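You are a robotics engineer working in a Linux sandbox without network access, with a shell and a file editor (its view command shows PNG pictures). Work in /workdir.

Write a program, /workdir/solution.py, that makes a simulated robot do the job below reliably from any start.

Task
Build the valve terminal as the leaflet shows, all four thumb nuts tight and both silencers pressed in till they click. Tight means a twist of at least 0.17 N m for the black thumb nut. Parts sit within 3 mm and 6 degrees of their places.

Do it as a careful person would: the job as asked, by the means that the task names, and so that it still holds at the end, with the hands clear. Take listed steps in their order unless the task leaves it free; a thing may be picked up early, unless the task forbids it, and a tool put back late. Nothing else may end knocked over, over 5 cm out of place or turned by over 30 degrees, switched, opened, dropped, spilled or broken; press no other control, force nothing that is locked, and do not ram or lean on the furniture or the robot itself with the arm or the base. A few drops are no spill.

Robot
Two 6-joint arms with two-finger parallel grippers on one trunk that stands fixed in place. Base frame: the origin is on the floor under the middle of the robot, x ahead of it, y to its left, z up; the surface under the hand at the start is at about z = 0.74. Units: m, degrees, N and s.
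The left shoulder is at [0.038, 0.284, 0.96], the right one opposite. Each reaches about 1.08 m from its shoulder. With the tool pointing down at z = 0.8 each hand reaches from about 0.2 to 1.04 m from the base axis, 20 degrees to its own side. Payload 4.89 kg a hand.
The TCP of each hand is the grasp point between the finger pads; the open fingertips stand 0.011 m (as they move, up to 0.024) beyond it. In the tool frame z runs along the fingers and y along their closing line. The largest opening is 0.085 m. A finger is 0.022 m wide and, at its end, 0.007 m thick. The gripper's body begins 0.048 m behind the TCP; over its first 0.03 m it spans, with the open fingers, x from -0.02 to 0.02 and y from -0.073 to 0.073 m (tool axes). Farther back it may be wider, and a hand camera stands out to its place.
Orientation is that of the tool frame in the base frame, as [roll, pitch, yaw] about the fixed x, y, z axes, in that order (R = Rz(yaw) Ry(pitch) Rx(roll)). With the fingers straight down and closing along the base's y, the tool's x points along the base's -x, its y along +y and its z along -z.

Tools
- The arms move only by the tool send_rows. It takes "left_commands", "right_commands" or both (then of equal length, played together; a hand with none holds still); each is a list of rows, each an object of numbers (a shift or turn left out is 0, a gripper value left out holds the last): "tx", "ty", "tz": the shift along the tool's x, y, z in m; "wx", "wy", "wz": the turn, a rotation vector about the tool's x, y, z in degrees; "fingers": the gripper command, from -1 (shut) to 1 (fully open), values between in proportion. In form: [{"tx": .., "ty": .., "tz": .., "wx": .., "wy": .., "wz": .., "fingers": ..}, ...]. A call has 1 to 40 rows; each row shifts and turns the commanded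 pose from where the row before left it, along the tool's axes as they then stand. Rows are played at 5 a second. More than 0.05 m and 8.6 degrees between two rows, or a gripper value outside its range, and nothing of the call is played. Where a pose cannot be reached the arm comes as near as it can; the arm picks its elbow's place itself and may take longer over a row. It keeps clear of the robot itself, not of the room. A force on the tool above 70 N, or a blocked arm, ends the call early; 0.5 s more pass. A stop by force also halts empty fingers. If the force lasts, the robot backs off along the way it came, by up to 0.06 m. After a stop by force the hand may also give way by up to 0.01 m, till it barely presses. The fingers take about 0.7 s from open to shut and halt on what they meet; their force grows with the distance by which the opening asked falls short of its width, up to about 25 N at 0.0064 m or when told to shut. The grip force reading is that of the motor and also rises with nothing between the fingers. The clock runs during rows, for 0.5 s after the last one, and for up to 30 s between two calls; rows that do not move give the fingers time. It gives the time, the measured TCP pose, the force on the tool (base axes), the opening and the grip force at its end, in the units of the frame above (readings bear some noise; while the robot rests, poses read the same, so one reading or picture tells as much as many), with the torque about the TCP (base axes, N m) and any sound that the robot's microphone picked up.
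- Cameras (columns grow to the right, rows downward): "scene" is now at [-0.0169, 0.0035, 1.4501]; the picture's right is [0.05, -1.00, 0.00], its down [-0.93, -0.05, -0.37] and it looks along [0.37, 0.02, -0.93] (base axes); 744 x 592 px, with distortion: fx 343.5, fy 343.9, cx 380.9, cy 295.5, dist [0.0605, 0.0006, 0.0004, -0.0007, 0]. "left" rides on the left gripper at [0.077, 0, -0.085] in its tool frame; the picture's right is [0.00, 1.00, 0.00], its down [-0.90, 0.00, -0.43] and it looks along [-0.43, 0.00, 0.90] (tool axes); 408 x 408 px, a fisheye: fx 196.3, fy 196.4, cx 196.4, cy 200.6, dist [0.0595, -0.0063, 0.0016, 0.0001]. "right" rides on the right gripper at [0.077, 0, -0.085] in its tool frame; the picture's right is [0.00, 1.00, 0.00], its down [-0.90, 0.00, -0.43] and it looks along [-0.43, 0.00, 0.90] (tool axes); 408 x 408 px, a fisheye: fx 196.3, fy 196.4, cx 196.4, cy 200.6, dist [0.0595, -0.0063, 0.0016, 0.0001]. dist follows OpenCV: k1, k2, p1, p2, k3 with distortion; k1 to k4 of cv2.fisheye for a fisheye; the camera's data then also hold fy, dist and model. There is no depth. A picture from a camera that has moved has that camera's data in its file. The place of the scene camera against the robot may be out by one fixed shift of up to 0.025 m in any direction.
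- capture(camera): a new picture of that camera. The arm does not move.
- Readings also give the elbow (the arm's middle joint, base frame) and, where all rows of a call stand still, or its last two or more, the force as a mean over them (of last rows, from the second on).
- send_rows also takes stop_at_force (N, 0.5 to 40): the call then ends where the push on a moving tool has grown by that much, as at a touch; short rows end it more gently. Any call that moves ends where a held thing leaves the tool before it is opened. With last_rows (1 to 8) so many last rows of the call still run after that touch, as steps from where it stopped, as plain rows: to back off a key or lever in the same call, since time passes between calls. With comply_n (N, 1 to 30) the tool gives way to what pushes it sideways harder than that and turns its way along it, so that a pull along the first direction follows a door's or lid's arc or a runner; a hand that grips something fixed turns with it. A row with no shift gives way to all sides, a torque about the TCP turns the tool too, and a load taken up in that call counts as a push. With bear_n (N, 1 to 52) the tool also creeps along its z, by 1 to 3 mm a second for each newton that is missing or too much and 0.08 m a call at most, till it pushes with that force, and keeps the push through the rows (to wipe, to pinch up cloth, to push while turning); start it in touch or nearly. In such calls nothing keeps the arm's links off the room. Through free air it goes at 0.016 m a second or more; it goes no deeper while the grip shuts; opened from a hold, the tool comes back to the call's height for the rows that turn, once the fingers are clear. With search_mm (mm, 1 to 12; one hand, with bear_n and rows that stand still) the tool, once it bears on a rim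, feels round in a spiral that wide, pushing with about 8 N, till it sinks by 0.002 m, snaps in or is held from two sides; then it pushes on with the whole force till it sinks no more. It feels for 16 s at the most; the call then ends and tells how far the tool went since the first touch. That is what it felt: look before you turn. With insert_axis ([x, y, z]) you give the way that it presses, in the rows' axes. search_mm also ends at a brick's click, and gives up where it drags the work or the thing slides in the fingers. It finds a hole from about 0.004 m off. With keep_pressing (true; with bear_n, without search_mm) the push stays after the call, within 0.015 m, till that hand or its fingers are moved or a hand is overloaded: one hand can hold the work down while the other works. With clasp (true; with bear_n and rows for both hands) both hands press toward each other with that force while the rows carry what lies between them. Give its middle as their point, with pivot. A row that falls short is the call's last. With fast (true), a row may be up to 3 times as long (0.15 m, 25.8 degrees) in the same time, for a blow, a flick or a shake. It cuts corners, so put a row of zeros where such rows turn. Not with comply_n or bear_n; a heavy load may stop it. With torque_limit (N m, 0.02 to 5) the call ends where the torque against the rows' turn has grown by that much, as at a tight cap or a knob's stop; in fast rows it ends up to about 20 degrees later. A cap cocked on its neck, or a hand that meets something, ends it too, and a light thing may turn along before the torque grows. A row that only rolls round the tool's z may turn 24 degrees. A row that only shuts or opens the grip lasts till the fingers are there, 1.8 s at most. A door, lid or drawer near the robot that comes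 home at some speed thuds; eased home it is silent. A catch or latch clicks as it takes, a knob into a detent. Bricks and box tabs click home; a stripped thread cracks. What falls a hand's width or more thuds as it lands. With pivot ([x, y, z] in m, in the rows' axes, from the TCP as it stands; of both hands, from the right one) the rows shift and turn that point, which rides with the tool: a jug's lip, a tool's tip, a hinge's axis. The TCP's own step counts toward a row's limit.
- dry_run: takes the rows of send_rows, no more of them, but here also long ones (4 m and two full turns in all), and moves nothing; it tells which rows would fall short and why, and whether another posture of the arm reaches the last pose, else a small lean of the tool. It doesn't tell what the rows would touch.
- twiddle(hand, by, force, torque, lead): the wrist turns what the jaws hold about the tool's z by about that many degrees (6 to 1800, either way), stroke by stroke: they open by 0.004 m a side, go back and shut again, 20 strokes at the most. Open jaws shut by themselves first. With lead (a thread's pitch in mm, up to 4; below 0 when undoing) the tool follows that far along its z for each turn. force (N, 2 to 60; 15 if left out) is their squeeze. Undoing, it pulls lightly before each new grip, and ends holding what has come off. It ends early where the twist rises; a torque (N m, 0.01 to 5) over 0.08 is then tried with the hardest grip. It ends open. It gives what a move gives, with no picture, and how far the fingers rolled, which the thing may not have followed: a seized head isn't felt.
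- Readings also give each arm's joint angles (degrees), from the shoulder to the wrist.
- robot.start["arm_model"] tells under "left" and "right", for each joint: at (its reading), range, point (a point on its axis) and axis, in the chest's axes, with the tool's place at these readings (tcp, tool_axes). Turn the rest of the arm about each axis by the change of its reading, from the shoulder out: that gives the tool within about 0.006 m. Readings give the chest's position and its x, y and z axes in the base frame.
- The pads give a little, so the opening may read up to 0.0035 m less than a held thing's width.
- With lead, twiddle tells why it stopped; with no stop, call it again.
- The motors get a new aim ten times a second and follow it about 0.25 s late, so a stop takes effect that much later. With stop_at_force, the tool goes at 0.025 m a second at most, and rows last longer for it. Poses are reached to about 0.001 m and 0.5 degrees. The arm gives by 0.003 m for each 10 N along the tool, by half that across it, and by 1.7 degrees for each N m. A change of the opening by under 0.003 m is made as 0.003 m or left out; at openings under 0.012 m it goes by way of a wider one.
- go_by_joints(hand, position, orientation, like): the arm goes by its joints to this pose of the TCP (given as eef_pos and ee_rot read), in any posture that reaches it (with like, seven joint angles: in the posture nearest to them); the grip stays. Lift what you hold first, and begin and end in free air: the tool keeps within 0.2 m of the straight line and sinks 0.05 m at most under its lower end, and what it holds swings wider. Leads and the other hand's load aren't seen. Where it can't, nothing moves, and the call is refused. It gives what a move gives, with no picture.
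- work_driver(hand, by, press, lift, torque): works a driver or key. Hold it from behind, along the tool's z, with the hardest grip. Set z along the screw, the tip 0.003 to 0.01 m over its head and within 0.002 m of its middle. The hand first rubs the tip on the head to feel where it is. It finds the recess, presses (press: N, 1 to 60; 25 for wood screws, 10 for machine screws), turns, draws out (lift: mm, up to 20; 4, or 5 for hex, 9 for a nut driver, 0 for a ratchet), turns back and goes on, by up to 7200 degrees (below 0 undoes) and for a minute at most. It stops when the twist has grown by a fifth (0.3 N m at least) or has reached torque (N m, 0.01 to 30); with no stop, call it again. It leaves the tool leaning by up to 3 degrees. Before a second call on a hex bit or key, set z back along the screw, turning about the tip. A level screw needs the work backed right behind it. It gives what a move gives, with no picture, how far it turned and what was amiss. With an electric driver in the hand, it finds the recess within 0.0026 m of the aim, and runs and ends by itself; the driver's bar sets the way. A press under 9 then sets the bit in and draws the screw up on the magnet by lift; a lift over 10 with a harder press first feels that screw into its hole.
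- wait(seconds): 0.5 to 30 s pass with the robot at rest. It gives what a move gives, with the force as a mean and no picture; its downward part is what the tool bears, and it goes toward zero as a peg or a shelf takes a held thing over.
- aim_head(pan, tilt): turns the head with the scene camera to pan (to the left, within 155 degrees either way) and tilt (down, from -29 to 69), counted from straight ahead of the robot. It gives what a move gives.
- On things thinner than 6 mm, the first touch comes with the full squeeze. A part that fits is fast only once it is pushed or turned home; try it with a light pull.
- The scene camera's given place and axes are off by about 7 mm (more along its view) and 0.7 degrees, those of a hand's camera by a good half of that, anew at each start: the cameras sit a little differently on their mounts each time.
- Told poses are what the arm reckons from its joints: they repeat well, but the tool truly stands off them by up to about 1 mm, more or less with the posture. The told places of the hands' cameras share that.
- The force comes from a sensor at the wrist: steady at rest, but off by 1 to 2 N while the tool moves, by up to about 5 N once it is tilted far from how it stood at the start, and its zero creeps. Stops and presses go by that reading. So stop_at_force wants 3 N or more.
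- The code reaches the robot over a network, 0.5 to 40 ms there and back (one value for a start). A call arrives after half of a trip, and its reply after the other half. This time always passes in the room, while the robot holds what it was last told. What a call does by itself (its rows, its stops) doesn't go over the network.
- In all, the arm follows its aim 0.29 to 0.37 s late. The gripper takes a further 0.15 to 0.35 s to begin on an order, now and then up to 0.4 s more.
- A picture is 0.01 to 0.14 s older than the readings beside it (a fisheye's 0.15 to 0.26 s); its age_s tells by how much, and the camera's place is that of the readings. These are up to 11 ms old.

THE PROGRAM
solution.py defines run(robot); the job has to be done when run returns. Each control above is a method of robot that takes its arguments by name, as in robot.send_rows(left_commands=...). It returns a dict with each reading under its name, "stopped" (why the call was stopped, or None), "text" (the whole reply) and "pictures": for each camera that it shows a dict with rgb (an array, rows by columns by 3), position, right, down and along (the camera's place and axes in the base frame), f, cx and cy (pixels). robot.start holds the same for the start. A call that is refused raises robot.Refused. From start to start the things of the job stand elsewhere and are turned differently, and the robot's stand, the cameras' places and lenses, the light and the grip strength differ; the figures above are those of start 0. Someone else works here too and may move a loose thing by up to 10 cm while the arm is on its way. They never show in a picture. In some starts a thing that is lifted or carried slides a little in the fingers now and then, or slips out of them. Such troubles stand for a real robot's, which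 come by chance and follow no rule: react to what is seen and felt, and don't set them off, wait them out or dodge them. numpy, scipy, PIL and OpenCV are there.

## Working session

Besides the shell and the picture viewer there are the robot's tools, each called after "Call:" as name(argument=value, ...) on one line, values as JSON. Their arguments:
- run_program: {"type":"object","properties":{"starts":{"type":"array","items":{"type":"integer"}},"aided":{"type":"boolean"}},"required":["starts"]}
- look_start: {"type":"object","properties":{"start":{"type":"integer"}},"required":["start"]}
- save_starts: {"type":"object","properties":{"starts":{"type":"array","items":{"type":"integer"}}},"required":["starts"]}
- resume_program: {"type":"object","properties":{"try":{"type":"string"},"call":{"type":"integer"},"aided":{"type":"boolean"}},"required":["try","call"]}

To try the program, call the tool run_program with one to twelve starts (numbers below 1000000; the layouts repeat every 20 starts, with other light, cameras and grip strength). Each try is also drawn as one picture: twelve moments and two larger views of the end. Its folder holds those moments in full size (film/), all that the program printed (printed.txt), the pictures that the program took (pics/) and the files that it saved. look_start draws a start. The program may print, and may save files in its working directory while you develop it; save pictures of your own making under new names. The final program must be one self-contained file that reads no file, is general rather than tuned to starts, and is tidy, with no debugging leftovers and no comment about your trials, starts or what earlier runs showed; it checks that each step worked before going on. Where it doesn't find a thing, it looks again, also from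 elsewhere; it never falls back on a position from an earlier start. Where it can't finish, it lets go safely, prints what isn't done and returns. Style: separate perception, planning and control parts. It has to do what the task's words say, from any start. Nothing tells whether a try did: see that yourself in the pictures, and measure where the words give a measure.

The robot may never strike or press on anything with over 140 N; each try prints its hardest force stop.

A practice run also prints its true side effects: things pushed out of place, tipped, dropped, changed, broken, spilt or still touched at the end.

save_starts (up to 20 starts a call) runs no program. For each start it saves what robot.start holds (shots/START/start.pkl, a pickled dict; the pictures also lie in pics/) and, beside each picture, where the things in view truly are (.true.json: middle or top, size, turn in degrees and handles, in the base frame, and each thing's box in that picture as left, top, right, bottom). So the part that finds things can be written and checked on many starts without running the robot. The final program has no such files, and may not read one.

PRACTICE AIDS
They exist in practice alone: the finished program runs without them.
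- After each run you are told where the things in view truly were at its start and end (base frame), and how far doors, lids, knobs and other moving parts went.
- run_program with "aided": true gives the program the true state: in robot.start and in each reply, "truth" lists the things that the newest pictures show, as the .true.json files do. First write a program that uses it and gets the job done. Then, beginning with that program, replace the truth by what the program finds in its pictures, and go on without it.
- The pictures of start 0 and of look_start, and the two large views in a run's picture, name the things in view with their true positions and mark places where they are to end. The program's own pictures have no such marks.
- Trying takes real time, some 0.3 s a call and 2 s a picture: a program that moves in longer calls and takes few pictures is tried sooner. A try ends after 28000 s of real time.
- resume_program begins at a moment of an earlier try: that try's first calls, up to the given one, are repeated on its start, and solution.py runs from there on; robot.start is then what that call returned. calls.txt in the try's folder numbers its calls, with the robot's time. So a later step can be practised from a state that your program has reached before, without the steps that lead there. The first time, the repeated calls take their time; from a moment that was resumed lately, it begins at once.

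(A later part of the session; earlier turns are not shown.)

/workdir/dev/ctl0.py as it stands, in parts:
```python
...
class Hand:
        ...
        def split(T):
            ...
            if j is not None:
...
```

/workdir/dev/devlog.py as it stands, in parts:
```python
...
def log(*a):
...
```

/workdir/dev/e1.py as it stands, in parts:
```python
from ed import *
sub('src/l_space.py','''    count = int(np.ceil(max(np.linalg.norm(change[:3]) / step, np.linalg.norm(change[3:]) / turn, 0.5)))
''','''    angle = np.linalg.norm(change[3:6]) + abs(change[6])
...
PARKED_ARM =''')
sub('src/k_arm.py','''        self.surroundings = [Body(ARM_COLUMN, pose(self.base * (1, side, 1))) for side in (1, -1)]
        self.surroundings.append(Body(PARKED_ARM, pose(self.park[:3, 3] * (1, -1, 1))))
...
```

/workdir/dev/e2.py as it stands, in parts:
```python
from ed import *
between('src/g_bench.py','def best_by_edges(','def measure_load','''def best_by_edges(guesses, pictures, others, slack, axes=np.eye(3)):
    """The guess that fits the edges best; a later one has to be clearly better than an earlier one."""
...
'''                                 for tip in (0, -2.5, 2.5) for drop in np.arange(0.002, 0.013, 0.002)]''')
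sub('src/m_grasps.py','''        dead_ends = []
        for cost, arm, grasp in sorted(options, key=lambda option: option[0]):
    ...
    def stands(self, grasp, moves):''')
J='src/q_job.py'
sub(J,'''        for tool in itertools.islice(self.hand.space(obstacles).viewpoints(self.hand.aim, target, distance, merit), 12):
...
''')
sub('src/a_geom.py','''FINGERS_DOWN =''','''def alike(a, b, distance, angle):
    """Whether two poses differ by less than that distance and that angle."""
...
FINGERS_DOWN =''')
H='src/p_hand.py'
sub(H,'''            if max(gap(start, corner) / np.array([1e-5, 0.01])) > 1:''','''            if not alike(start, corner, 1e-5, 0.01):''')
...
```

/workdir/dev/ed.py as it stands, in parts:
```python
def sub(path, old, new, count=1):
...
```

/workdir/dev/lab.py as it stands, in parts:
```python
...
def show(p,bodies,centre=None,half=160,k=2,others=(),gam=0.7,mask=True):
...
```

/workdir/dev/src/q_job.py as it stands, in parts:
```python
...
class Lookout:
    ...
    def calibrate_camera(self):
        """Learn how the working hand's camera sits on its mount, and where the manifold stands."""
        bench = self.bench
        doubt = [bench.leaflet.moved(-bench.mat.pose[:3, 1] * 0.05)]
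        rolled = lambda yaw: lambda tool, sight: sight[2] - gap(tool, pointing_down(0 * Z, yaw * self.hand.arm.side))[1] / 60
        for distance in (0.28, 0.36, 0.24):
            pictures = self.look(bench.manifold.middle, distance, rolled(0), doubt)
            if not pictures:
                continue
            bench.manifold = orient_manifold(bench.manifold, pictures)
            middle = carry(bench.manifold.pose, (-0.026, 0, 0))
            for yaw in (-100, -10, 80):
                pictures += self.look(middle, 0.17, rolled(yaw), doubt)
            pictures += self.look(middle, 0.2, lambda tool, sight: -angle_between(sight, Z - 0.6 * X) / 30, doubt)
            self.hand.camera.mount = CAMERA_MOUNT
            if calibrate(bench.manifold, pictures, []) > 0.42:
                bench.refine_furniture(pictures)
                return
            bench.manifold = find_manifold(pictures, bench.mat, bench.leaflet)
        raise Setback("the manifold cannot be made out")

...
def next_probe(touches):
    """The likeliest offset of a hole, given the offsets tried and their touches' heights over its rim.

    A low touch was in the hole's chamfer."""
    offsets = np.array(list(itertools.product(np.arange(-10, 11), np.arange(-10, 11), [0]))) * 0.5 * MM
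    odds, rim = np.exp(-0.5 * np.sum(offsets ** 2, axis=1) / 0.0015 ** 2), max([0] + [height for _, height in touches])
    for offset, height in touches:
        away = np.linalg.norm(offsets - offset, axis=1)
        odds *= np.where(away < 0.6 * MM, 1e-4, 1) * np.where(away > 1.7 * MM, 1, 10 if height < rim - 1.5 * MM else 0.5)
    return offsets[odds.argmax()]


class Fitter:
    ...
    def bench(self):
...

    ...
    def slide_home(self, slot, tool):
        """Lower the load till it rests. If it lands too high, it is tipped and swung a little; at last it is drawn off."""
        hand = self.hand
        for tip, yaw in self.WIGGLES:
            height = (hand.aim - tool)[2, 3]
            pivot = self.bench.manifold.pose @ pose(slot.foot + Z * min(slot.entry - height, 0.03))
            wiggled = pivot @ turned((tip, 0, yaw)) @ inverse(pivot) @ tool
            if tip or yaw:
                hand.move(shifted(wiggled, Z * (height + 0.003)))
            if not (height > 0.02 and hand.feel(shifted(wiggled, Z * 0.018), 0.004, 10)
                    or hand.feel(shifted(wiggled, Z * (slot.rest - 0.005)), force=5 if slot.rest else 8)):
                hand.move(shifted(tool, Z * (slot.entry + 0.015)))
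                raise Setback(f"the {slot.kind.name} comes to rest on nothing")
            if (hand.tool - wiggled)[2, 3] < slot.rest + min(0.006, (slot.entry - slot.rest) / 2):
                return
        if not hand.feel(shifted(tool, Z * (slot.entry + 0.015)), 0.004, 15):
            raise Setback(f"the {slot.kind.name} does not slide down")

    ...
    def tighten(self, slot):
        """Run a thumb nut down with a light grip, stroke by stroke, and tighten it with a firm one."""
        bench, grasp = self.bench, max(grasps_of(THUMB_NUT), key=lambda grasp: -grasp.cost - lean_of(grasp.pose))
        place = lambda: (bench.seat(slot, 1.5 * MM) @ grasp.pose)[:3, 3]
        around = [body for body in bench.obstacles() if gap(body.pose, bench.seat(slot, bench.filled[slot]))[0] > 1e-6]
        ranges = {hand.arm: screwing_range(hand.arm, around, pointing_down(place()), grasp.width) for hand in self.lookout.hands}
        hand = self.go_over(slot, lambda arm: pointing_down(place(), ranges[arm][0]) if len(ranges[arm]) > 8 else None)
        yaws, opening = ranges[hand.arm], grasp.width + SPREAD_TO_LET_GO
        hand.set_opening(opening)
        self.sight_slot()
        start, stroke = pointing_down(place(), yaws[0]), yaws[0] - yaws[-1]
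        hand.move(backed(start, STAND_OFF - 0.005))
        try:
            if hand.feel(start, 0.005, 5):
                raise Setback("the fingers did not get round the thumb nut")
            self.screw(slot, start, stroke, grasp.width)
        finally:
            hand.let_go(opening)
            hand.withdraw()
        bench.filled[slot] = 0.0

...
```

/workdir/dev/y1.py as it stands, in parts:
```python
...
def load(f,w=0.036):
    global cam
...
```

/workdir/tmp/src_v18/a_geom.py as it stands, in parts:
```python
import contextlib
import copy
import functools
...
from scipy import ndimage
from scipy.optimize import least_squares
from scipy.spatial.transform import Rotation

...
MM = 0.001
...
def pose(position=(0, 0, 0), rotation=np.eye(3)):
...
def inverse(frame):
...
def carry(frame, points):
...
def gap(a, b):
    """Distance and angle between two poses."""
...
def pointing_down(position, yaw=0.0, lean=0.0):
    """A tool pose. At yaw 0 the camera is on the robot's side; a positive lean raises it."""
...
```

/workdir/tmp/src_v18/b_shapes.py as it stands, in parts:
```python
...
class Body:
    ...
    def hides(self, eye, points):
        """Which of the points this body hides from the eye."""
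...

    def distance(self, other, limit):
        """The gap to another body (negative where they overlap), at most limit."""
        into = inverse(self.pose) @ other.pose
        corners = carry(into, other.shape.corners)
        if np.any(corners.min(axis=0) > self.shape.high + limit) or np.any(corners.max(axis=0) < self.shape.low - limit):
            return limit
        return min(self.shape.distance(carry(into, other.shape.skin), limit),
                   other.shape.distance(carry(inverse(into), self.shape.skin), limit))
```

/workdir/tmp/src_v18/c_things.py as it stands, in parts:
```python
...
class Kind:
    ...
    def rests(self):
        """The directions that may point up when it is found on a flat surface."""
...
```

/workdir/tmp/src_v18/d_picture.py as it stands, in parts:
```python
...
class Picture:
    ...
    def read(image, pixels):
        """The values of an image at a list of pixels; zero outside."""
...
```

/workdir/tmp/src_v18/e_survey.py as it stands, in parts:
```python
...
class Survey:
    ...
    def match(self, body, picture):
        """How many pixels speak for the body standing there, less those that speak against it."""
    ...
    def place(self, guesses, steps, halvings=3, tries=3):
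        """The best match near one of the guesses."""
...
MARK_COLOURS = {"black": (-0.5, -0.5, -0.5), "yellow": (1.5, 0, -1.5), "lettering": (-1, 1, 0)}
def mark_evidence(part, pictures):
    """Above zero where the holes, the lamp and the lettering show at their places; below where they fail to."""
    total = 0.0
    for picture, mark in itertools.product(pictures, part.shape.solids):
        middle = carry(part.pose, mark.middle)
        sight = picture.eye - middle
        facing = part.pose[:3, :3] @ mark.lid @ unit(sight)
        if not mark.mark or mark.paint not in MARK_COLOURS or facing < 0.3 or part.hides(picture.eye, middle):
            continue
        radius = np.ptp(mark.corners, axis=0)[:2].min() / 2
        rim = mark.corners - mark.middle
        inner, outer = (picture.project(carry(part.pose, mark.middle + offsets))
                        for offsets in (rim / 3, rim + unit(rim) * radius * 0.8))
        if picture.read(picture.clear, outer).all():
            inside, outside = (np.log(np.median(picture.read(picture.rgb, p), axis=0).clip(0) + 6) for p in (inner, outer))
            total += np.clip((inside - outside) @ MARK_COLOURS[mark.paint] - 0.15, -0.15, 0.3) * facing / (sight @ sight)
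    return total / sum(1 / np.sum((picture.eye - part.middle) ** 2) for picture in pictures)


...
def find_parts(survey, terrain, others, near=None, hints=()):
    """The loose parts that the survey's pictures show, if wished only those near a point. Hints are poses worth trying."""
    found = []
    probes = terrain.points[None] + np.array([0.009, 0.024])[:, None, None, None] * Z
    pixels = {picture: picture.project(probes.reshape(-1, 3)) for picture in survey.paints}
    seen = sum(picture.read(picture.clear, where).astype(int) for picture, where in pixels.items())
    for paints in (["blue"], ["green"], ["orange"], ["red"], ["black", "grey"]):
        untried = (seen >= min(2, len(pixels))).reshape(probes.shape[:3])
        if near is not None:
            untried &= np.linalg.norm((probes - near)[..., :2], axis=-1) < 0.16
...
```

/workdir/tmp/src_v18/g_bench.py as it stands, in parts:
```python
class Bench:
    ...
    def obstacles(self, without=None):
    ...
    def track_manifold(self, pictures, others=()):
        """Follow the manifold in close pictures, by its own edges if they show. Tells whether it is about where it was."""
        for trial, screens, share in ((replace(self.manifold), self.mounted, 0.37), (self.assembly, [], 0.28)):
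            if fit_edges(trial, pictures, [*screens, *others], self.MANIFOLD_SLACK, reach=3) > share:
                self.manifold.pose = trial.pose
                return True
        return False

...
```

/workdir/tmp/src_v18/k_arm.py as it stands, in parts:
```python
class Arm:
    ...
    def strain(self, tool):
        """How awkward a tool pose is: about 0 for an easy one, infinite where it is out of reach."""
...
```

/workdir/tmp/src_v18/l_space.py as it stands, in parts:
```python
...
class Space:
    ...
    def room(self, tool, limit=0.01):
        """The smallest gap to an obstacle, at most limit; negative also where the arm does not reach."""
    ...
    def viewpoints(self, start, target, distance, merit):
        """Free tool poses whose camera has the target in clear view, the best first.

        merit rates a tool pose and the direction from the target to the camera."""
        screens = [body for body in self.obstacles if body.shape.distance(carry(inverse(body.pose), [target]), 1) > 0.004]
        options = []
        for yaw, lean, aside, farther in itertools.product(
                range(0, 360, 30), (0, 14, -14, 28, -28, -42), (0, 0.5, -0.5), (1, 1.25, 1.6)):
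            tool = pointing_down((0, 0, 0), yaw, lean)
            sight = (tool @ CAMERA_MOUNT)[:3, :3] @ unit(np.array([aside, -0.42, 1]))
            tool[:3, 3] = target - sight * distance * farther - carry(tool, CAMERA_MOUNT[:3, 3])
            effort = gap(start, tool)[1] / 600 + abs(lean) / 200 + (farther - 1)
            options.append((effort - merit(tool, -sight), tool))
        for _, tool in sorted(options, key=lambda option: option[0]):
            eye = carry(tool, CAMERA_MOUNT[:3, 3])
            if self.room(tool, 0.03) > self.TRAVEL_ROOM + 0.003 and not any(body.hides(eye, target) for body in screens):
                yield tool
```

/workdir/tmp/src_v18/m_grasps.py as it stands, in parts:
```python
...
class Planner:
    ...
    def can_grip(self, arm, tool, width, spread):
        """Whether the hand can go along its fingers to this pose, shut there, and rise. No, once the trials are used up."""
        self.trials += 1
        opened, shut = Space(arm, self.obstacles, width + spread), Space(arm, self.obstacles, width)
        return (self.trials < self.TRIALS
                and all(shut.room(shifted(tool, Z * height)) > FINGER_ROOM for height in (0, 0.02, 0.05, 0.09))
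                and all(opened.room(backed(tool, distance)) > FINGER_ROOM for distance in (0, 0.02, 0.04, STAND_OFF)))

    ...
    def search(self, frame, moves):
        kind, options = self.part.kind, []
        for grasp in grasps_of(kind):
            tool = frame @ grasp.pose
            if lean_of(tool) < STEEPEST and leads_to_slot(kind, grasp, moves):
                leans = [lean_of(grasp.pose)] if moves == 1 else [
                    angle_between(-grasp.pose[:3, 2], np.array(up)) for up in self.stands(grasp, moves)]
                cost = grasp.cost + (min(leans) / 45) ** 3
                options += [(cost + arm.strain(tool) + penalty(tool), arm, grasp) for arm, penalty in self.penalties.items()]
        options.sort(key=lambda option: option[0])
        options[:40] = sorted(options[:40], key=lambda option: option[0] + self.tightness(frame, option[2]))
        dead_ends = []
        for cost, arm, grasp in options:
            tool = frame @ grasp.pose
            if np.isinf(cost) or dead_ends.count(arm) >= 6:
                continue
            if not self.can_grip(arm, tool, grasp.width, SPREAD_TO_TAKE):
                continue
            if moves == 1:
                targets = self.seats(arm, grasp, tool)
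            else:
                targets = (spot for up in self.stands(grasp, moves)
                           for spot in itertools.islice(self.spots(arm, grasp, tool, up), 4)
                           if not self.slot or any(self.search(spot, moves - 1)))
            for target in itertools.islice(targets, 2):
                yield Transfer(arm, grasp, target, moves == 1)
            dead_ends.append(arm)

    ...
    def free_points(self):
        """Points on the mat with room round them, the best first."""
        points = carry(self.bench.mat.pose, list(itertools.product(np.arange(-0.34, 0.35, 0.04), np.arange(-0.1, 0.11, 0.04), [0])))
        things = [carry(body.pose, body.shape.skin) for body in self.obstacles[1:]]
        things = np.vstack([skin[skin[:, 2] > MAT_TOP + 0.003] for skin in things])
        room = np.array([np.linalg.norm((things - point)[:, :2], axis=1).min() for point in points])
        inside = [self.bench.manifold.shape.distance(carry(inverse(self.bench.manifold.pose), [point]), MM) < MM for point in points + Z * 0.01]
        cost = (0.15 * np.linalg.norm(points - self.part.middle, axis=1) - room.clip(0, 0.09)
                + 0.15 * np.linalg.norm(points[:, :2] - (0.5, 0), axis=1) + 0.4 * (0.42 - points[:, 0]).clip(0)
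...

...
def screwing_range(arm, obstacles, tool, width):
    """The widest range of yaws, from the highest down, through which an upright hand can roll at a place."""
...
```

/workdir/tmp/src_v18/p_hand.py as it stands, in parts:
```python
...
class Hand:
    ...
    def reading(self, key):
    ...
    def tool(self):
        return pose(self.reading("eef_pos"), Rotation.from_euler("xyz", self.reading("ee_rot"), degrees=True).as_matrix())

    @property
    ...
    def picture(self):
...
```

```bash
cd /workdir; for s in 0 10 11 13 14 15 16; do echo "--- $s"; grep -E "SETBACK|END|limit 0.2|bear|NO PLAN|hindrance|regain|thud|crack" runs/023_start$s/log.txt | cut -c1-110; done
```

```text
--- 0
 662  982.0 p86      roll 84: 44 True limit 0.27 F [-0.7, -0.6, 0.4] w 0.024 24.8
 669  991.4 p86      roll 84: 16 True limit 0.27 F [0.2, -0.4, 0.3] w 0.0243 24.7
 779 1188.0 p95      roll 120: 21 True limit 0.27 F [0.5, 0.0, -0.6] w 0.0243 24.6
 786 1197.5 p95      roll 120: 21 True limit 0.27 F [-0.9, 0.5, -0.4] w 0.024 25.3
 810 1227.5 p98  SETBACK the thumb nut slipped out of the fingers
 917 1407.5 p108     roll 120: 47 True limit 0.27 F [1.6, 0.6, -1.2] w 0.0243 24.5
 924 1417.1 p108     roll 120: 19 True limit 0.27 F [0.0, 1.4, -0.1] w 0.0243 24.3
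1022 1585.8 p115     roll 120: 48 True limit 0.27 F [2.0, 0.2, -1.1] w 0.0243 24.7
1029 1595.4 p115     roll 120: 18 True limit 0.27 F [-0.2, 1.3, -0.7] w 0.024 24.4
1083 1674.7 p124     bear 20 snaps 1 z 0.8708 F [-2.9, 4.2, 20.4]
1136 1749.3 p131     bear 20 snaps 1 z 0.8708 F [-2.5, 3.8, 19.8]
1142 1759.1 p131 END real 1927 cpu 142 MB 313
--- 10
 601  927.6 p77      roll 84: 15 True limit 0.27 F [0.2, 0.0, -0.7] w 0.0239 31.7
 608  937.1 p77      roll 84: 16 True limit 0.27 F [-0.3, -1.0, -0.5] w 0.0239 31.2
 703 1099.3 p84      roll 120: 24 True limit 0.27 F [0.6, -1.3, 0.0] w 0.0239 32.1
 710 1107.9 p84      roll 120: 6 True limit 0.27 F [-0.2, -1.0, -0.9] w 0.0247 32.0
 819 1295.0 p93      roll 120: 34 True limit 0.27 F [1.7, 0.1, -0.4] w 0.0244 31.2
 826 1303.5 p93      roll 120: 4 True limit 0.27 F [1.5, -0.8, -0.1] w 0.0239 31.7
 934 1493.6 p102     roll 120: 27 True limit 0.27 F [-0.3, 0.5, 0.2] w 0.0239 31.5
 941 1502.1 p102     roll 120: 2 True limit 0.27 F [0.3, 0.2, -0.3] w 0.0244 31.7
 998 1582.0 p111     bear 20 snaps 1 z 0.8714 F [-3.4, -1.0, 19.7]
1045 1646.9 p118     bear 20 snaps 1 z 0.8713 F [-4.1, 0.7, 20.9]
1051 1656.6 p118 END real 1783 cpu 142 MB 313
--- 11
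 589  893.8 p73      roll 78: 12 True limit 0.27 F [1.3, 0.1, 0.3] w 0.0243 24.4
 596  902.6 p73      roll 78: 13 True limit 0.27 F [1.6, 0.0, 0.2] w 0.0243 24.6
 704 1097.1 p82      roll 120: 30 True limit 0.27 F [-0.2, 0.3, 0.1] w 0.0243 25.3
 709 1111.5 p82      roll 120: 120 False limit 0.27 F [-0.3, 0.4, -0.1] w 0.0243 24.9
 716 1120.9 p82      roll 120: 3 True limit 0.24 F [-3.0, 0.2, 1.5] w 0.0243 24.5
 887 1412.0 p99      roll 120: 26 True limit 0.27 F [-0.2, -0.1, 1.2] w 0.0243 24.6
 893 1421.1 p99      roll 120: 28 True limit 0.27 F [-0.3, -0.5, 1.5] w 0.0243 24.9
1001 1615.0 p108     roll 120: 32 True limit 0.27 F [0.7, -1.0, 1.0] w 0.0243 24.6
1008 1623.7 p108     roll 120: 2 True limit 0.27 F [0.5, 0.4, 0.7] w 0.0243 25.1
1057 1704.5 p115     bear 20 snaps 1 z 0.8709 F [-3.7, 0.9, 18.3]
1109 1780.4 p122     bear 20 snaps 1 z 0.8712 F [-4.1, -1.1, 19.1]
1117 1792.4 p122 END real 1993 cpu 142 MB 313
--- 13
 607  922.6 p80      roll 84: 14 True limit 0.27 F [1.6, -0.2, -0.5] w 0.0248 39.0
 614  930.9 p80      roll 84: 8 True limit 0.27 F [1.7, -0.6, -0.3] w 0.0241 38.7
 717 1110.5 p87      roll 120: 34 True limit 0.27 F [-0.2, -0.7, 0.2] w 0.0241 38.9
 724 1119.3 p87      roll 120: 4 True limit 0.27 F [0.5, -0.4, -0.2] w 0.0241 38.7
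 820 1283.3 p94      roll 120: 10 True limit 0.27 F [-0.4, 1.3, 0.9] w 0.0241 38.6
 827 1292.5 p94      roll 120: 12 True limit 0.27 F [-0.5, 0.9, 0.2] w 0.0241 38.8
 932 1472.0 p101     roll 120: 12 True limit 0.27 F [-1.0, -1.4, -0.5] w 0.0241 38.8
 939 1481.7 p101     roll 120: 14 True limit 0.27 F [-0.6, -1.5, 0.0] w 0.0241 38.6
 984 1547.8 p108     bear 20 snaps 1 z 0.8705 F [-5.0, -2.5, 20.0]
1033 1613.5 p115     bear 20 snaps 1 z 0.8706 F [-2.5, -1.0, 18.5]
1041 1625.8 p115 END real 1754 cpu 109 MB 314
--- 14
 675 1003.9 p88      roll 78: 12 True limit 0.27 F [-0.9, 1.9, 2.5] w 0.024 43.3
 682 1013.1 p88      roll 78: 12 True limit 0.27 F [1.3, -1.7, 0.9] w 0.024 44.0
 784 1181.3 p95      roll 120: 21 True limit 0.27 F [-1.1, 0.8, -0.3] w 0.024 43.8
 791 1189.7 p95      roll 120: 3 True limit 0.27 F [-1.0, 0.8, 0.9] w 0.0245 44.0
 894 1363.4 p102     roll 120: 21 True limit 0.27 F [0.8, 1.0, 1.9] w 0.024 43.5
 901 1371.5 p102     roll 120: 2 True limit 0.27 F [1.8, -1.0, 1.0] w 0.0245 44.3
1014 1575.0 p111     roll 120: 38 True limit 0.27 F [-0.8, -0.2, 0.5] w 0.024 43.8
1021 1584.1 p111     roll 120: 8 True limit 0.27 F [0.2, 0.1, 0.0] w 0.024 43.9
1068 1657.0 p118     bear 20 snaps 1 z 0.8711 F [-4.0, -2.4, 18.9]
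1126 1746.8 p127     bear 20 snaps 1 z 0.8709 F [-3.6, -2.6, 18.6]
1134 1758.5 p127 END real 1930 cpu 133 MB 317
--- 15
 708 1085.0 p90      roll 78: 78 False limit 0.27 F [-0.3, 0.6, 0.1] w 0.0249 22.6
 715 1094.2 p90      roll 78: 9 True limit 0.24 F [0.2, 0.1, 0.5] w 0.0243 23.0
 722 1102.9 p90      roll 78: 11 True limit 0.27 F [-2.1, -0.2, 1.7] w 0.0243 22.8
 819 1267.2 p97      roll 120: 47 True limit 0.27 F [-0.3, 0.7, -0.3] w 0.0243 22.8
 826 1276.8 p97      roll 120: 17 True limit 0.27 F [-1.0, -0.5, 0.2] w 0.0243 23.1
 926 1459.6 p104     roll 120: 26 True limit 0.27 F [-0.2, 0.3, -0.1] w 0.0243 22.9
 933 1469.7 p104     roll 120: 28 True limit 0.27 F [-0.8, 0.0, -0.1] w 0.0243 22.6
1066 1698.0 p116     roll 120: 39 True limit 0.27 F [-0.8, 0.2, 0.3] w 0.0243 23.0
1073 1706.8 p116     roll 120: 10 True limit 0.27 F [-1.1, -0.2, 1.1] w 0.0243 23.1
1118 1770.1 p123     bear 20 snaps 1 z 0.8707 F [-4.0, -2.3, 20.4]
1172 1851.3 p130     bear 20 snaps 1 z 0.8708 F [-2.1, 4.2, 20.6]
1181 1864.5 p130 END real 2159 cpu 149 MB 315
--- 16
 265  406.0 p45  SETBACK the red plate slipped out of the fingers
 301  449.4 p51  SETBACK the red plate slipped out of the fingers
 681 1005.2 p85      roll 78: 15 True limit 0.27 F [0.3, 0.9, -0.2] w 0.0239 32.3
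 688 1014.6 p85      roll 78: 18 True limit 0.27 F [-1.3, 0.3, 1.6] w 0.0239 32.9
 796 1204.1 p94      roll 120: 22 True limit 0.27 F [0.1, 2.4, 1.4] w 0.0239 32.9
 803 1212.7 p94      roll 120: 6 True limit 0.27 F [-1.0, 1.1, 1.1] w 0.0247 32.8
 910 1395.1 p101     roll 120: 12 True limit 0.27 F [-2.7, -2.2, 1.9] w 0.0239 32.6
 917 1404.3 p101     roll 120: 12 True limit 0.27 F [0.2, -0.9, -0.1] w 0.0239 32.2
1024 1604.0 p110     roll 120: 17 True limit 0.27 F [-2.2, -1.6, 0.4] w 0.0247 32.8
1031 1612.9 p110     roll 120: 5 True limit 0.27 F [-2.0, -2.1, 0.4] w 0.0239 33.1
1087 1699.6 p119     bear 20 snaps 1 z 0.8711 F [-4.1, -4.0, 20.1]
1139 1772.6 p126     bear 20 snaps 1 z 0.8713 F [-4.9, -4.0, 19.2]
1147 1785.3 p126 END real 1916 cpu 144 MB 314
```

View /workdir/runs/023_start14/film.png

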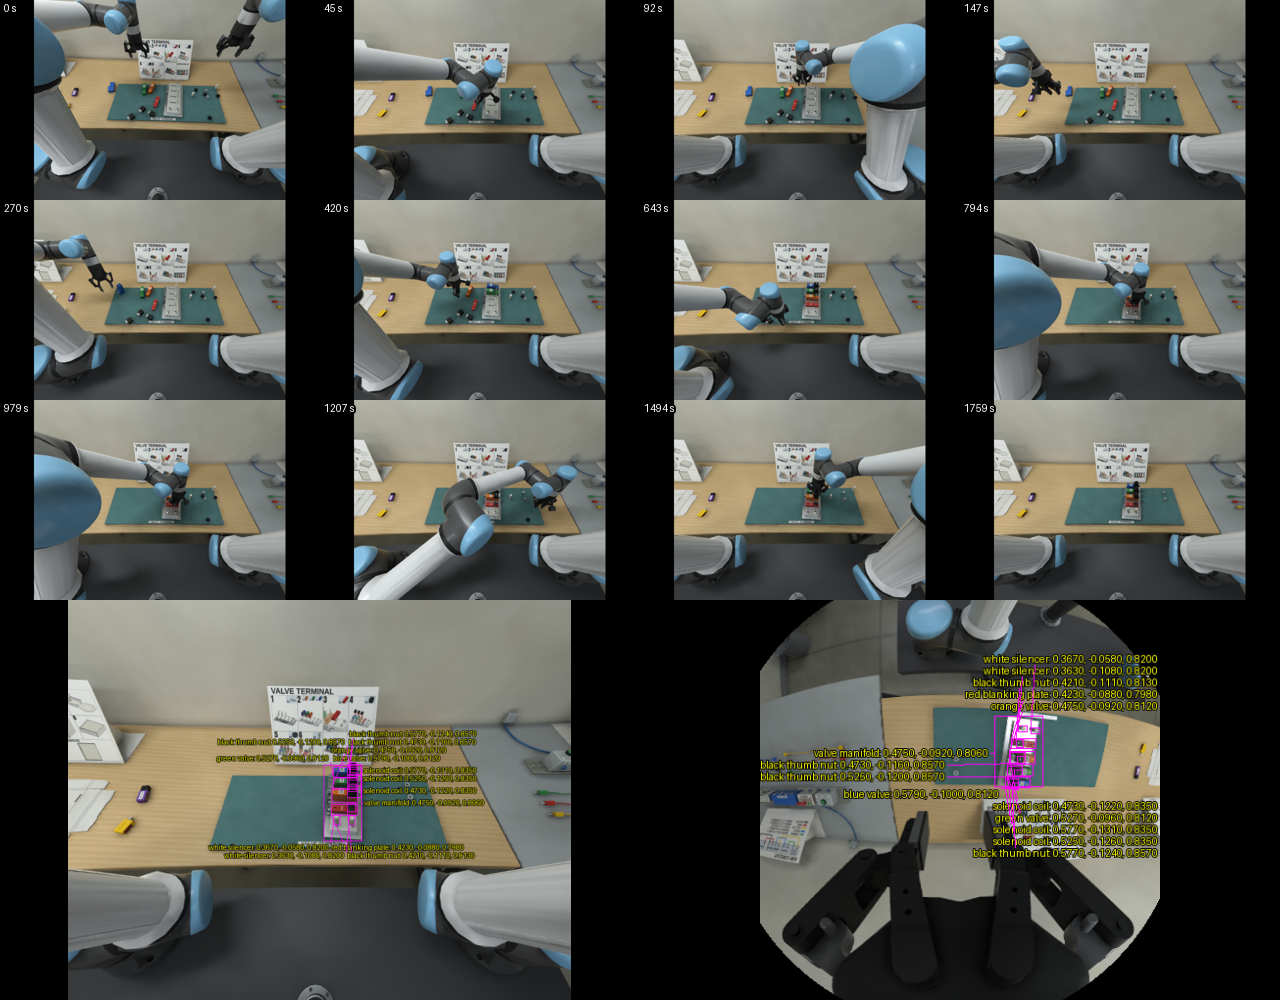

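```bash
cd /workdir/runs; for d in 022_start1 022_start7 023_start0 023_start16; do echo "--- $d"; grep -B5 -A8 "slipped out" $d/log.txt | cut -c1-170; done
```

```text
--- 022_start1
 153  215.4 p30    examined left 2 green valve [ 0.672 -0.031  0.774] tilt 0 q 0.83 [err [0.6 0.9 0.1] yaw -0.4 tilt 0.0/0]
 157  219.4 p30    plan left w 26 c 0.00 lean 0>0 final True [ 0.526 -0.002  0.789]
 160  221.8 p31    confirm True q 0.90 green valve [ 0.671 -0.031  0.774] tilt 0 q 0.83 [err [0.5 0.9 0.2] yaw -0.3 tilt 0.0/0]
 165  231.0 p31    took w 0.026 f 22.9
 167  233.5 p31        ! send_rows ['heard: thud', 'stopped in row 9 (left hand): the held thing left the tool; the commanded pose is now the measured one']
 167  233.5 p31  SETBACK the green valve slipped out of the fingers
 170  238.6 p31  search_near [ 0.739 -0.142  0.895]
 182  250.1 p34    update 3 pics, 12 loose
 190  264.3 p36    update 2 pics, 12 loose
 198  273.5 p38    update 4 pics, 12 loose
 198  273.5 p38    examined left 4 green valve [ 0.733 -0.11   0.77 ] tilt 11 q 0.82 [err [ 0.6 -0.  -0.2] yaw -0.1 tilt 11.0/11]
 202  280.0 p38    plan left w 26 c 0.00 lean 9>15 final False [ 0.649 -0.153  0.752]
 205  282.4 p39    confirm True q 0.90 green valve [ 0.733 -0.11   0.77 ] tilt 11 q 0.82 [err [ 0.6 -0.1 -0.2] yaw -0.2 tilt 11.1/11]
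 210  292.0 p39    took w 0.026 f 23.1
--
 443  637.0 p74    examined left 2 coil [0.522 0.402 0.767] tilt 0 q 0.82 [err [ 0.4  0.5 -0.4] yaw 0.3 tilt 0.0/0]
 447  641.9 p74    plan left w 28 c 0.00 lean 0>0 final True [ 0.502 -0.006  0.819]
 450  644.2 p75    confirm True q 0.84 coil [0.522 0.401 0.767] tilt 0 q 0.82 [err [ 0.4  0.5 -0.5] yaw 0.3 tilt 0.0/0]
 456  654.6 p75    took w 0.0279 f 23.1
 458  659.3 p75        ! send_rows ['heard: thud', 'stopped in row 21 (left hand): the held thing left the tool; the commanded pose is now the measured one']
 458  659.3 p75  SETBACK the coil slipped out of the fingers
 460  663.4 p75  search_near [0.369 0.257 0.906]
 472  674.3 p78    update 3 pics, 8 loose
 480  684.0 p80    update 2 pics, 8 loose
 480  684.0 p80    examined left 2 coil [0.394 0.269 0.766] tilt 0 q 0.74 [err [ 0.   0.2 -0.8] yaw 0.4 tilt 0.0/0]
 484  691.3 p80    plan left w 28 c 0.00 lean 0>0 final True [ 0.502 -0.006  0.819]
 487  693.9 p81    confirm True q 0.76 coil [0.394 0.269 0.766] tilt 0 q 0.74 [err [ 0.   0.1 -0.8] yaw 0.4 tilt 0.0/0]
 492  703.2 p81    took w 0.0279 f 22.8
 496  710.0 p82    load d [0. 0. 0.] [0. 0. 0.] [err [ 0.5  0.4 -0.6] yaw 0.0 tilt 0.1/0]
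--- 022_start7
 275  391.8 p48    update 2 pics, 10 loose
 275  391.8 p48    examined right 2 coil [0.333 0.193 0.767] tilt 0 q 0.76 [err [-0.2 -0.2 -0.3] yaw -0.1 tilt 0.0/0]
 279  396.1 p48    plan right w 28 c 0.00 lean 0>0 final True [ 0.334 -0.028  0.819]
 282  398.4 p49    confirm True q 0.85 coil [0.333 0.193 0.767] tilt 0 q 0.76 [err [-0.2 -0.2 -0.4] yaw -0.1 tilt 0.0/0]
 287  407.5 p49        ! send_rows ['stopped in row 8 (right hand): the held thing left the tool; the commanded pose is now the measured one']
 287  407.5 p49  SETBACK the coil slipped out of the fingers
 289  411.5 p49  search_near [0.333 0.194 0.766]
 301  420.9 p52    update 3 pics, 10 loose
 309  431.6 p54    update 2 pics, 10 loose
 309  431.6 p54    examined right 2 coil [0.332 0.193 0.767] tilt 0 q 0.78 [err [ 0.1 -0.2  0.1] yaw -0.6 tilt 0.0/0]
 313  435.6 p54    plan right w 28 c 0.00 lean 0>0 final True [ 0.334 -0.028  0.819]
 316  438.0 p55    confirm True q 0.80 coil [0.332 0.193 0.767] tilt 0 q 0.78 [err [ 0.  -0.2  0.1] yaw -0.6 tilt 0.0/0]
 321  447.1 p55    took w 0.0279 f 39.3
 326  454.2 p56    load d [0. 0. 0.] [0. 0. 0.] [err [ 0.3  0.1 -0.2] yaw 0.2 tilt 0.2/0]
--- 023_start0
 796 1207.6 p97    examined left 2 thumb nut [ 0.284 -0.185  0.758] tilt 0 q 0.84 [err [-0.  -0.2 -0.7] yaw -162.6 tilt 0.0/0]
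 800 1214.5 p97    plan left w 25 c 0.00 lean 0>0 final True [0.348 0.073 0.849]
 803 1217.1 p98    confirm True q 0.91 thumb nut [ 0.284 -0.185  0.758] tilt 0 q 0.84 [err [ 0.1 -0.1 -0.5] yaw -162.8 tilt 0.0/0]
 808 1226.4 p98    took w 0.0243 f 25.4
 810 1227.5 p98        ! send_rows ['stopped in row 4 (left hand): the held thing left the tool; the commanded pose is now the measured one']
 810 1227.5 p98  SETBACK the thumb nut slipped out of the fingers
 812 1231.6 p98  search_near [ 0.284 -0.184  0.889]
 824 1241.5 p101   update 3 pics, 4 loose
 833 1252.8 p103   update 2 pics, 4 loose
 833 1252.8 p103   examined left 2 thumb nut [ 0.284 -0.185  0.759] tilt 0 q 0.92 [err [-0.4  0.7 -0.5] yaw 128.0 tilt 0.0/0]
 837 1259.9 p103   plan left w 25 c 0.00 lean 0>0 final True [0.348 0.073 0.849]
 840 1262.4 p104   confirm True q 0.95 thumb nut [ 0.284 -0.185  0.759] tilt 0 q 0.92 [err [-0.3  0.6 -0.3] yaw 128.2 tilt 0.0/0]
 845 1272.2 p104   took w 0.0248 f 24.7
 850 1277.7 p105   load d [0. 0. 0.] [0. 0. 0.] [err [ 0.4  0.1 -1.3] yaw 128.4 tilt 0.1/2]
--- 023_start16
 251  383.6 p44    examined left 2 red plate [0.533 0.136 0.76 ] tilt 0 q 0.88 [err [-0.4  0.5 -0.2] yaw 0.3 tilt 0.0/0]
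 255  391.9 p44    plan left w 26 c 0.00 lean 0>0 final True [0.709 0.077 0.789]
 258  394.5 p45    confirm True q 0.92 red plate [0.533 0.136 0.76 ] tilt 0 q 0.88 [err [-0.4  0.5 -0.2] yaw 0.3 tilt 0.0/0]
 263  404.0 p45    took w 0.026 f 32.8
 265  406.0 p45        ! send_rows ['stopped in row 7 (left hand): the held thing left the tool; the commanded pose is now the measured one']
 265  406.0 p45  SETBACK the red plate slipped out of the fingers
 267  410.1 p45  search_near [0.592 0.116 0.845]
 281  423.1 p48    track 0.55 d [-0.  -0.4] -0.01
 281  423.1 p48    update 3 pics, 10 loose
 289  431.7 p50    update 2 pics, 10 loose
 289  431.7 p50    examined left 2 red plate [0.573 0.124 0.76 ] tilt 0 q 0.86 [err [-0.1  0.8 -0.4] yaw 0.5 tilt 0.0/0]
 293  437.7 p50    plan left w 26 c 0.00 lean 0>0 final True [0.71  0.077 0.789]
 296  440.2 p51    confirm True q 0.92 red plate [0.573 0.124 0.76 ] tilt 0 q 0.86 [err [-0.1  0.7 -0.4] yaw 0.5 tilt 0.0/0]
 301  449.4 p51        ! send_rows ['stopped in row 7 (left hand): the held thing left the tool; the commanded pose is now the measured one']
 301  449.4 p51  SETBACK the red plate slipped out of the fingers
 303  453.5 p51  search_near [0.573 0.124 0.76 ]
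 315  463.8 p54    track 0.52 d [ 0.2 -0.1] -0.08
 315  463.8 p54    update 3 pics, 10 loose
 323  473.1 p56    update 2 pics, 10 loose
 323  473.1 p56    examined left 2 red plate [0.573 0.124 0.76 ] tilt 0 q 0.89 [err [-0.3  1.   0. ] yaw -0.3 tilt 0.0/0]
 327  476.3 p56    plan left w 26 c 0.00 lean 0>0 final True [0.71  0.077 0.789]
 330  478.8 p57    confirm True q 0.92 red plate [0.573 0.124 0.76 ] tilt 0 q 0.89 [err [-0.3  1.   0. ] yaw -0.3 tilt 0.0/0]
 335  488.3 p57    took w 0.026 f 33.4
```

```bash
cd /workdir/dev; cat src/*.py > /tmp/final.py; python - <<'E'
import ast,re,collections
src=open('/tmp/final.py').read(); t=ast.parse(src)
names=collections.Counter(re.findall(r'[A-Za-z_][A-Za-z_0-9]*',src))
defs=set()
for n in ast.walk(t):
    if isinstance(n,(ast.FunctionDef,ast.ClassDef)): defs.add(n.name)
    if isinstance(n,ast.Name) and isinstance(n.ctx,ast.Store): defs.add(n.id)
    if isinstance(n,ast.Attribute) and isinstance(n.ctx,ast.Store): defs.add(n.attr)
    if isinstance(n,ast.arg): defs.add(n.arg)
    if isinstance(n,(ast.Import,ast.ImportFrom)):
        for a in n.names: defs.add(a.asname or a.name)
print('once:',[d for d in defs if names[d]<2])
L=src.split('\n'); print(len(L),'lines; >120:',sum(len(l)>120 for l in L),'max',max(map(len,L)))
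for i,l in enumerate(L):
    if len(l)>120: print(i+1,len(l),l.strip()[:70])
E
grep -n "^# " /tmp/final.py; python -c "import pyflakes" ; python -c "import pycodestyle"
```

```text
once: ['least_squares']
1937 lines; >120: 16 max 144
219 121 if np.any(corners.min(axis=0) > self.shape.high + limit) or np.any(cor
728 123 inside, outside = (np.log(np.median(picture.read(picture.rgb, p), axis
729 121 total += np.clip((inside - outside) @ MARK_COLOURS[mark.paint] - 0.15,
761 123 """The loose parts that the survey's pictures show, if wished only tho
905 123 """Follow the manifold in close pictures, by its own edges if they sho
1113 122 screens = [body for body in self.obstacles if body.shape.distance(carr
1124 121 if self.room(tool, 0.03) > self.TRAVEL_ROOM + 0.003 and not any(body.h
1196 124 """Whether the hand can go along its fingers to this pose, shut there,
1217 125 options += [(cost + arm.strain(tool) + penalty(tool), arm, grasp) for 
1259 132 points = carry(self.bench.mat.pose, list(itertools.product(np.arange(-
1263 144 inside = [self.bench.manifold.shape.distance(carry(inverse(self.bench.
1320 122 return pose(self.reading("eef_pos"), Rotation.from_euler("xyz", self.r
1533 125 rolled = lambda yaw: lambda tool, sight: sight[2] - gap(tool, pointing
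1597 121 odds *= np.where(away < 0.6 * MM, 1e-4, 1) * np.where(away > 1.7 * MM,
1820 123 """Lower the load till it rests. If it lands too high, it is tipped an
1850 129 ranges = {hand.arm: screwing_range(hand.arm, around, pointing_down(pla
13:# =====================================================================================
14:# Geometry.  Lengths are in metres, angles in degrees, poses are 4 x 4 matrices.
15:# =====================================================================================
225:# =====================================================================================
226:# The things of the job, and the hand.  Shapes are given in mm.
227:# =====================================================================================
369:# =====================================================================================
370:# Perception
371:# =====================================================================================
1293:# =====================================================================================
1294:# Control
1295:# =====================================================================================Traceback (most recent call last):
  File "<string>", line 1, in <module>
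    import pyflakes
ModuleNotFoundError: No module named 'pyflakes'
Traceback (most recent call last):
  File "<string>", line 1, in <module>
    import pycodestyle
ModuleNotFoundError: No module named 'pycodestyle'
```

```bash
cd /workdir/dev; grep -n "least_squares" *.py | head; python - <<'E'
from ed import *
A='src/a_geom.py'
sub(A,'import contextlib\n','''"""Builds the valve terminal as its leaflet shows.

Perception fits models of the mat, the manifold and the parts to the pictures of the head and hand cameras.
Planning finds grasps, places where a part can be turned over or handed on, and ways round the obstacles.
Control carries the steps out by touch, checks each of them, and looks and plans again after a setback.
"""
import contextlib
''')
sub(A,'from scipy.optimize import least_squares\n','')
s=open(A).read().rstrip('\n')+'\n\n'; open(A,'w').write(s)
sub('src/b_shapes.py','''        if np.any(corners.min(axis=0) > self.shape.high + limit) or np.any(corners.max(axis=0) < self.shape.low - limit):
''','''        if np.any((corners.min(axis=0) > self.shape.high + limit) | (corners.max(axis=0) < self.shape.low - limit)):
''')
E='src/e_survey.py'
sub(E,'''            inside, outside = (np.log(np.median(picture.read(picture.rgb, p), axis=0).clip(0) + 6) for p in (inner, outer))
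            total += np.clip((inside - outside) @ MARK_COLOURS[mark.paint] - 0.15, -0.15, 0.3) * facing / (sight @ sight)
''','''            inside, outside = (np.log(np.median(picture.read(picture.rgb, pixels), axis=0).clip(0) + 6)
                               for pixels in (inner, outer))
            contrast = (inside - outside) @ MARK_COLOURS[mark.paint]
            total += np.clip(contrast - 0.15, -0.15, 0.3) * facing / (sight @ sight)
''')
sub(E,'''"""The loose parts that the survey's pictures show, if wished only those near a point. Hints are poses worth trying."""''',
 '''"""The loose parts that the pictures show, if wished only those near a point. Hints are poses worth trying."""''')
sub('src/g_bench.py','''"""Follow the manifold in close pictures, by its own edges if they show. Tells whether it is about where it was."""''',
 '''"""Follow the manifold in close pictures, by its own edges if they show. Tells whether it was found."""''')
s=open('src/k_arm.py').read().lstrip('\n')
open('src/k_arm.py','w').write('''

# =====================================================================================
# Planning
# =====================================================================================

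'''+s)
L='src/l_space.py'
sub(L,'''        screens = [body for body in self.obstacles if body.shape.distance(carry(inverse(body.pose), [target]), 1) > 0.004]
''','''        screens = [body for body in self.obstacles if body.height_of(target) > 0.004]
''')
sub(L,'''            if self.room(tool, 0.03) > self.TRAVEL_ROOM + 0.003 and not any(body.hides(eye, target) for body in screens):
''','''            free = self.room(tool, 0.03) > self.TRAVEL_ROOM + 0.003
            if free and not any(body.hides(eye, target) for body in screens):
''')
sub(L,'body.height_of(target)','body.clearance(target)')
sub('src/b_shapes.py','''    def distance(self, other, limit):
        """The gap to another body''','''    def clearance(self, point):
        """How far a point lies outside the body."""
        return self.shape.distance(carry(inverse(self.pose), [point]), 1)

    def distance(self, other, limit):
        """The gap to another body''')
M='src/m_grasps.py'
sub(M,'''"""Whether the hand can go along its fingers to this pose, shut there, and rise. No, once the trials are used up."""''',
 '''"""Whether the hand can go along its fingers to this pose, shut there, and rise, while trials are left."""''')
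sub(M,'''                options += [(cost + arm.strain(tool) + penalty(tool), arm, grasp) for arm, penalty in self.penalties.items()]
''','''                options += [(cost + arm.strain(tool) + penalty(tool), arm, grasp)
                            for arm, penalty in self.penalties.items()]
''')
sub(M,'''        points = carry(self.bench.mat.pose, list(itertools.product(np.arange(-0.34, 0.35, 0.04), np.arange(-0.1, 0.11, 0.04), [0])))
''','''        grid = itertools.product(np.arange(-0.34, 0.35, 0.04), np.arange(-0.1, 0.11, 0.04), [0])
        points = carry(self.bench.mat.pose, list(grid))
''')
sub(M,'''        inside = [self.bench.manifold.shape.distance(carry(inverse(self.bench.manifold.pose), [point]), MM) < MM for point in points + Z * 0.01]
''','''        inside = [self.bench.manifold.clearance(point + Z * 0.01) < MM for point in points]
''')
sub('src/p_hand.py','''        return pose(self.reading("eef_pos"), Rotation.from_euler("xyz", self.reading("ee_rot"), degrees=True).as_matrix())
''','''        rotation = Rotation.from_euler("xyz", self.reading("ee_rot"), degrees=True)
        return pose(self.reading("eef_pos"), rotation.as_matrix())
''')
Q='src/q_job.py'
sub(Q,'''        rolled = lambda yaw: lambda tool, sight: sight[2] - gap(tool, pointing_down(0 * Z, yaw * self.hand.arm.side))[1] / 60
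''','''
        def rolled(yaw):
            wanted = pointing_down(0 * Z, yaw * self.hand.arm.side)
            return lambda tool, sight: sight[2] - gap(tool, wanted)[1] / 60

''')
sub(Q,'''        odds *= np.where(away < 0.6 * MM, 1e-4, 1) * np.where(away > 1.7 * MM, 1, 10 if height < rim - 1.5 * MM else 0.5)
''','''        odds[away < 0.6 * MM] *= 1e-4
        odds[away <= 1.7 * MM] *= 10 if height < rim - 1.5 * MM else 0.5
''')
sub(Q,'''"""Lower the load till it rests. If it lands too high, it is tipped and swung a little; at last it is drawn off."""''',
 '''"""Lower the load till it rests. If it lands too high it is tipped and swung a little, at last drawn off."""''')
sub(Q,'''        ranges = {hand.arm: screwing_range(hand.arm, around, pointing_down(place()), grasp.width) for hand in self.lookout.hands}
''','''        ranges = {hand.arm: screwing_range(hand.arm, around, pointing_down(place()), grasp.width)
                  for hand in self.lookout.hands}
''')
E
cat src/*.py > /tmp/final.py; awk 'length>120{print FILENAME": "FNR": "length}' /tmp/final.py; python - <<'E'
import re
s=open('/tmp/final.py').read(); L=s.split('\n')
for i,l in enumerate(L):
    if re.match(r'(class |def |@|# ====)',l) and i>2 and not L[i-1].startswith(('@','#')):
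        n=0
        while L[i-1-n]=='': n+=1
        if n!=2: print(i+1,n,l[:60])
for m in re.finditer(r'\n\n\n\n+',s): print('many blank at',s[:m.start()].count('\n'))
E
```

```text
cam.py:3:from scipy.optimize import least_squares
m2.py:16:        s=least_squares(res,x,x_scale='jac'); x=s.x
m3.py:12:        q=least_squares(res,np.zeros(6),loss='soft_l1',x_scale='jac'); res(q.x); C.append(c)
per0.py:3:from scipy.optimize import least_squares
per0.py:59:        s=least_squares(res,x,x_scale='jac'); x=s.x
18 1 # ==========================================================
111 1 class Solid:
378 1 # ==========================================================
382 1 class Camera:
853 3 class Bench:
990 1 class Arm:
1316 1 class Setback(Exception):
many blank at 848
```

```bash
cd /workdir/dev; cat > build.py <<'E'
"""build.py [extra files]: writes ../solution.py"""
import glob,re,sys
parts=[open(f).read().strip('\n') for f in sorted(glob.glob('src/*.py'))]
s='\n\n\n'.join(parts)+'\n'
s=re.sub(r'(# =+\n)\n(class |def |@)',r'\1\n\n\2',s)
s=re.sub(r'([^\n])\n\n(# =+\n# )',r'\1\n\n\n\2',s)
for f in sys.argv[1:]: s+='\n\n'+open(f).read()
compile(s,'solution.py','exec'); open('../solution.py','w').write(s); print(s.count('\n'),'lines')
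E
python build.py devlog.py; cd ../runs; cat */log.txt | grep SETBACK | sed 's/.*SETBACK//' | sort | uniq -c | sort -rn; cd ../dev; cat > q1.py <<'E'
import pickle,glob,numpy as np
for d in sorted(glob.glob('/workdir/runs/02[23]_start*')):
    S=pickle.load(open(d+'/shots.pkl','rb'))
    seen=[]; out=[]
    for i,x in enumerate(S[:26]):
        for t in x['truth'] or []:
            if 'leaflet' in t['name'] or 'board' in t['name']: continue
            same=[s for s in seen if s[0]==t['name']]
            if not any(np.linalg.norm(np.array(s[1])-t['centre'])<0.008 for s in same):
                n={'solenoid coil':3,'black thumb nut':4,'white silencer':2}.get(t['name'],1)
                if len(same)>=n: out.append((i,t['name'],t['centre']))
                seen.append((t['name'],t['centre']))
    print(d[-10:],out[:3])
E
python q1.py
```

```text
2055 lines
     15  the camera cannot get to where it should look from
     13  there is no way to carry the part
      7  the coil slipped out of the fingers
      7  the coil does not sit at its place
      6  there is no way to take the thumb nut
      6  something stands over the slot
      4  the thumb nut slipped out of the fingers
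      4  the red plate slipped out of the fingers
      3  the green valve slipped out of the fingers
      3  the coil is no longer where it was seen
      3  the arm did not get where it was sent
      2  the silencer does not go on
      2  the fingers did not get round the red plate
      2  the coil on the blue valve could not be fitted
      2  the blue valve slipped out of the fingers
      2  the blue valve could not be fitted
      1  the thumb nut on the orange valve could not be fitted
      1  the thumb nut on the blue valve could not be fitted
      1  the thumb nut is not on its stud
      1  the silencer is not in its port
      1  the manifold was not where it had been
      1  the green valve is no longer where it was seen
      1  the fingers did not get round the thumb nut
      1  the fingers did not get round the blue valve
      1  the coil has moved
      1  the blue valve is no longer where it was seen
022_start1 []
22_start12 []
022_start2 []
022_start3 []
022_start7 []
022_start8 []
022_start9 []
023_start0 []
23_start10 []
23_start11 []
23_start13 []
23_start14 []
23_start15 []
23_start16 []
```

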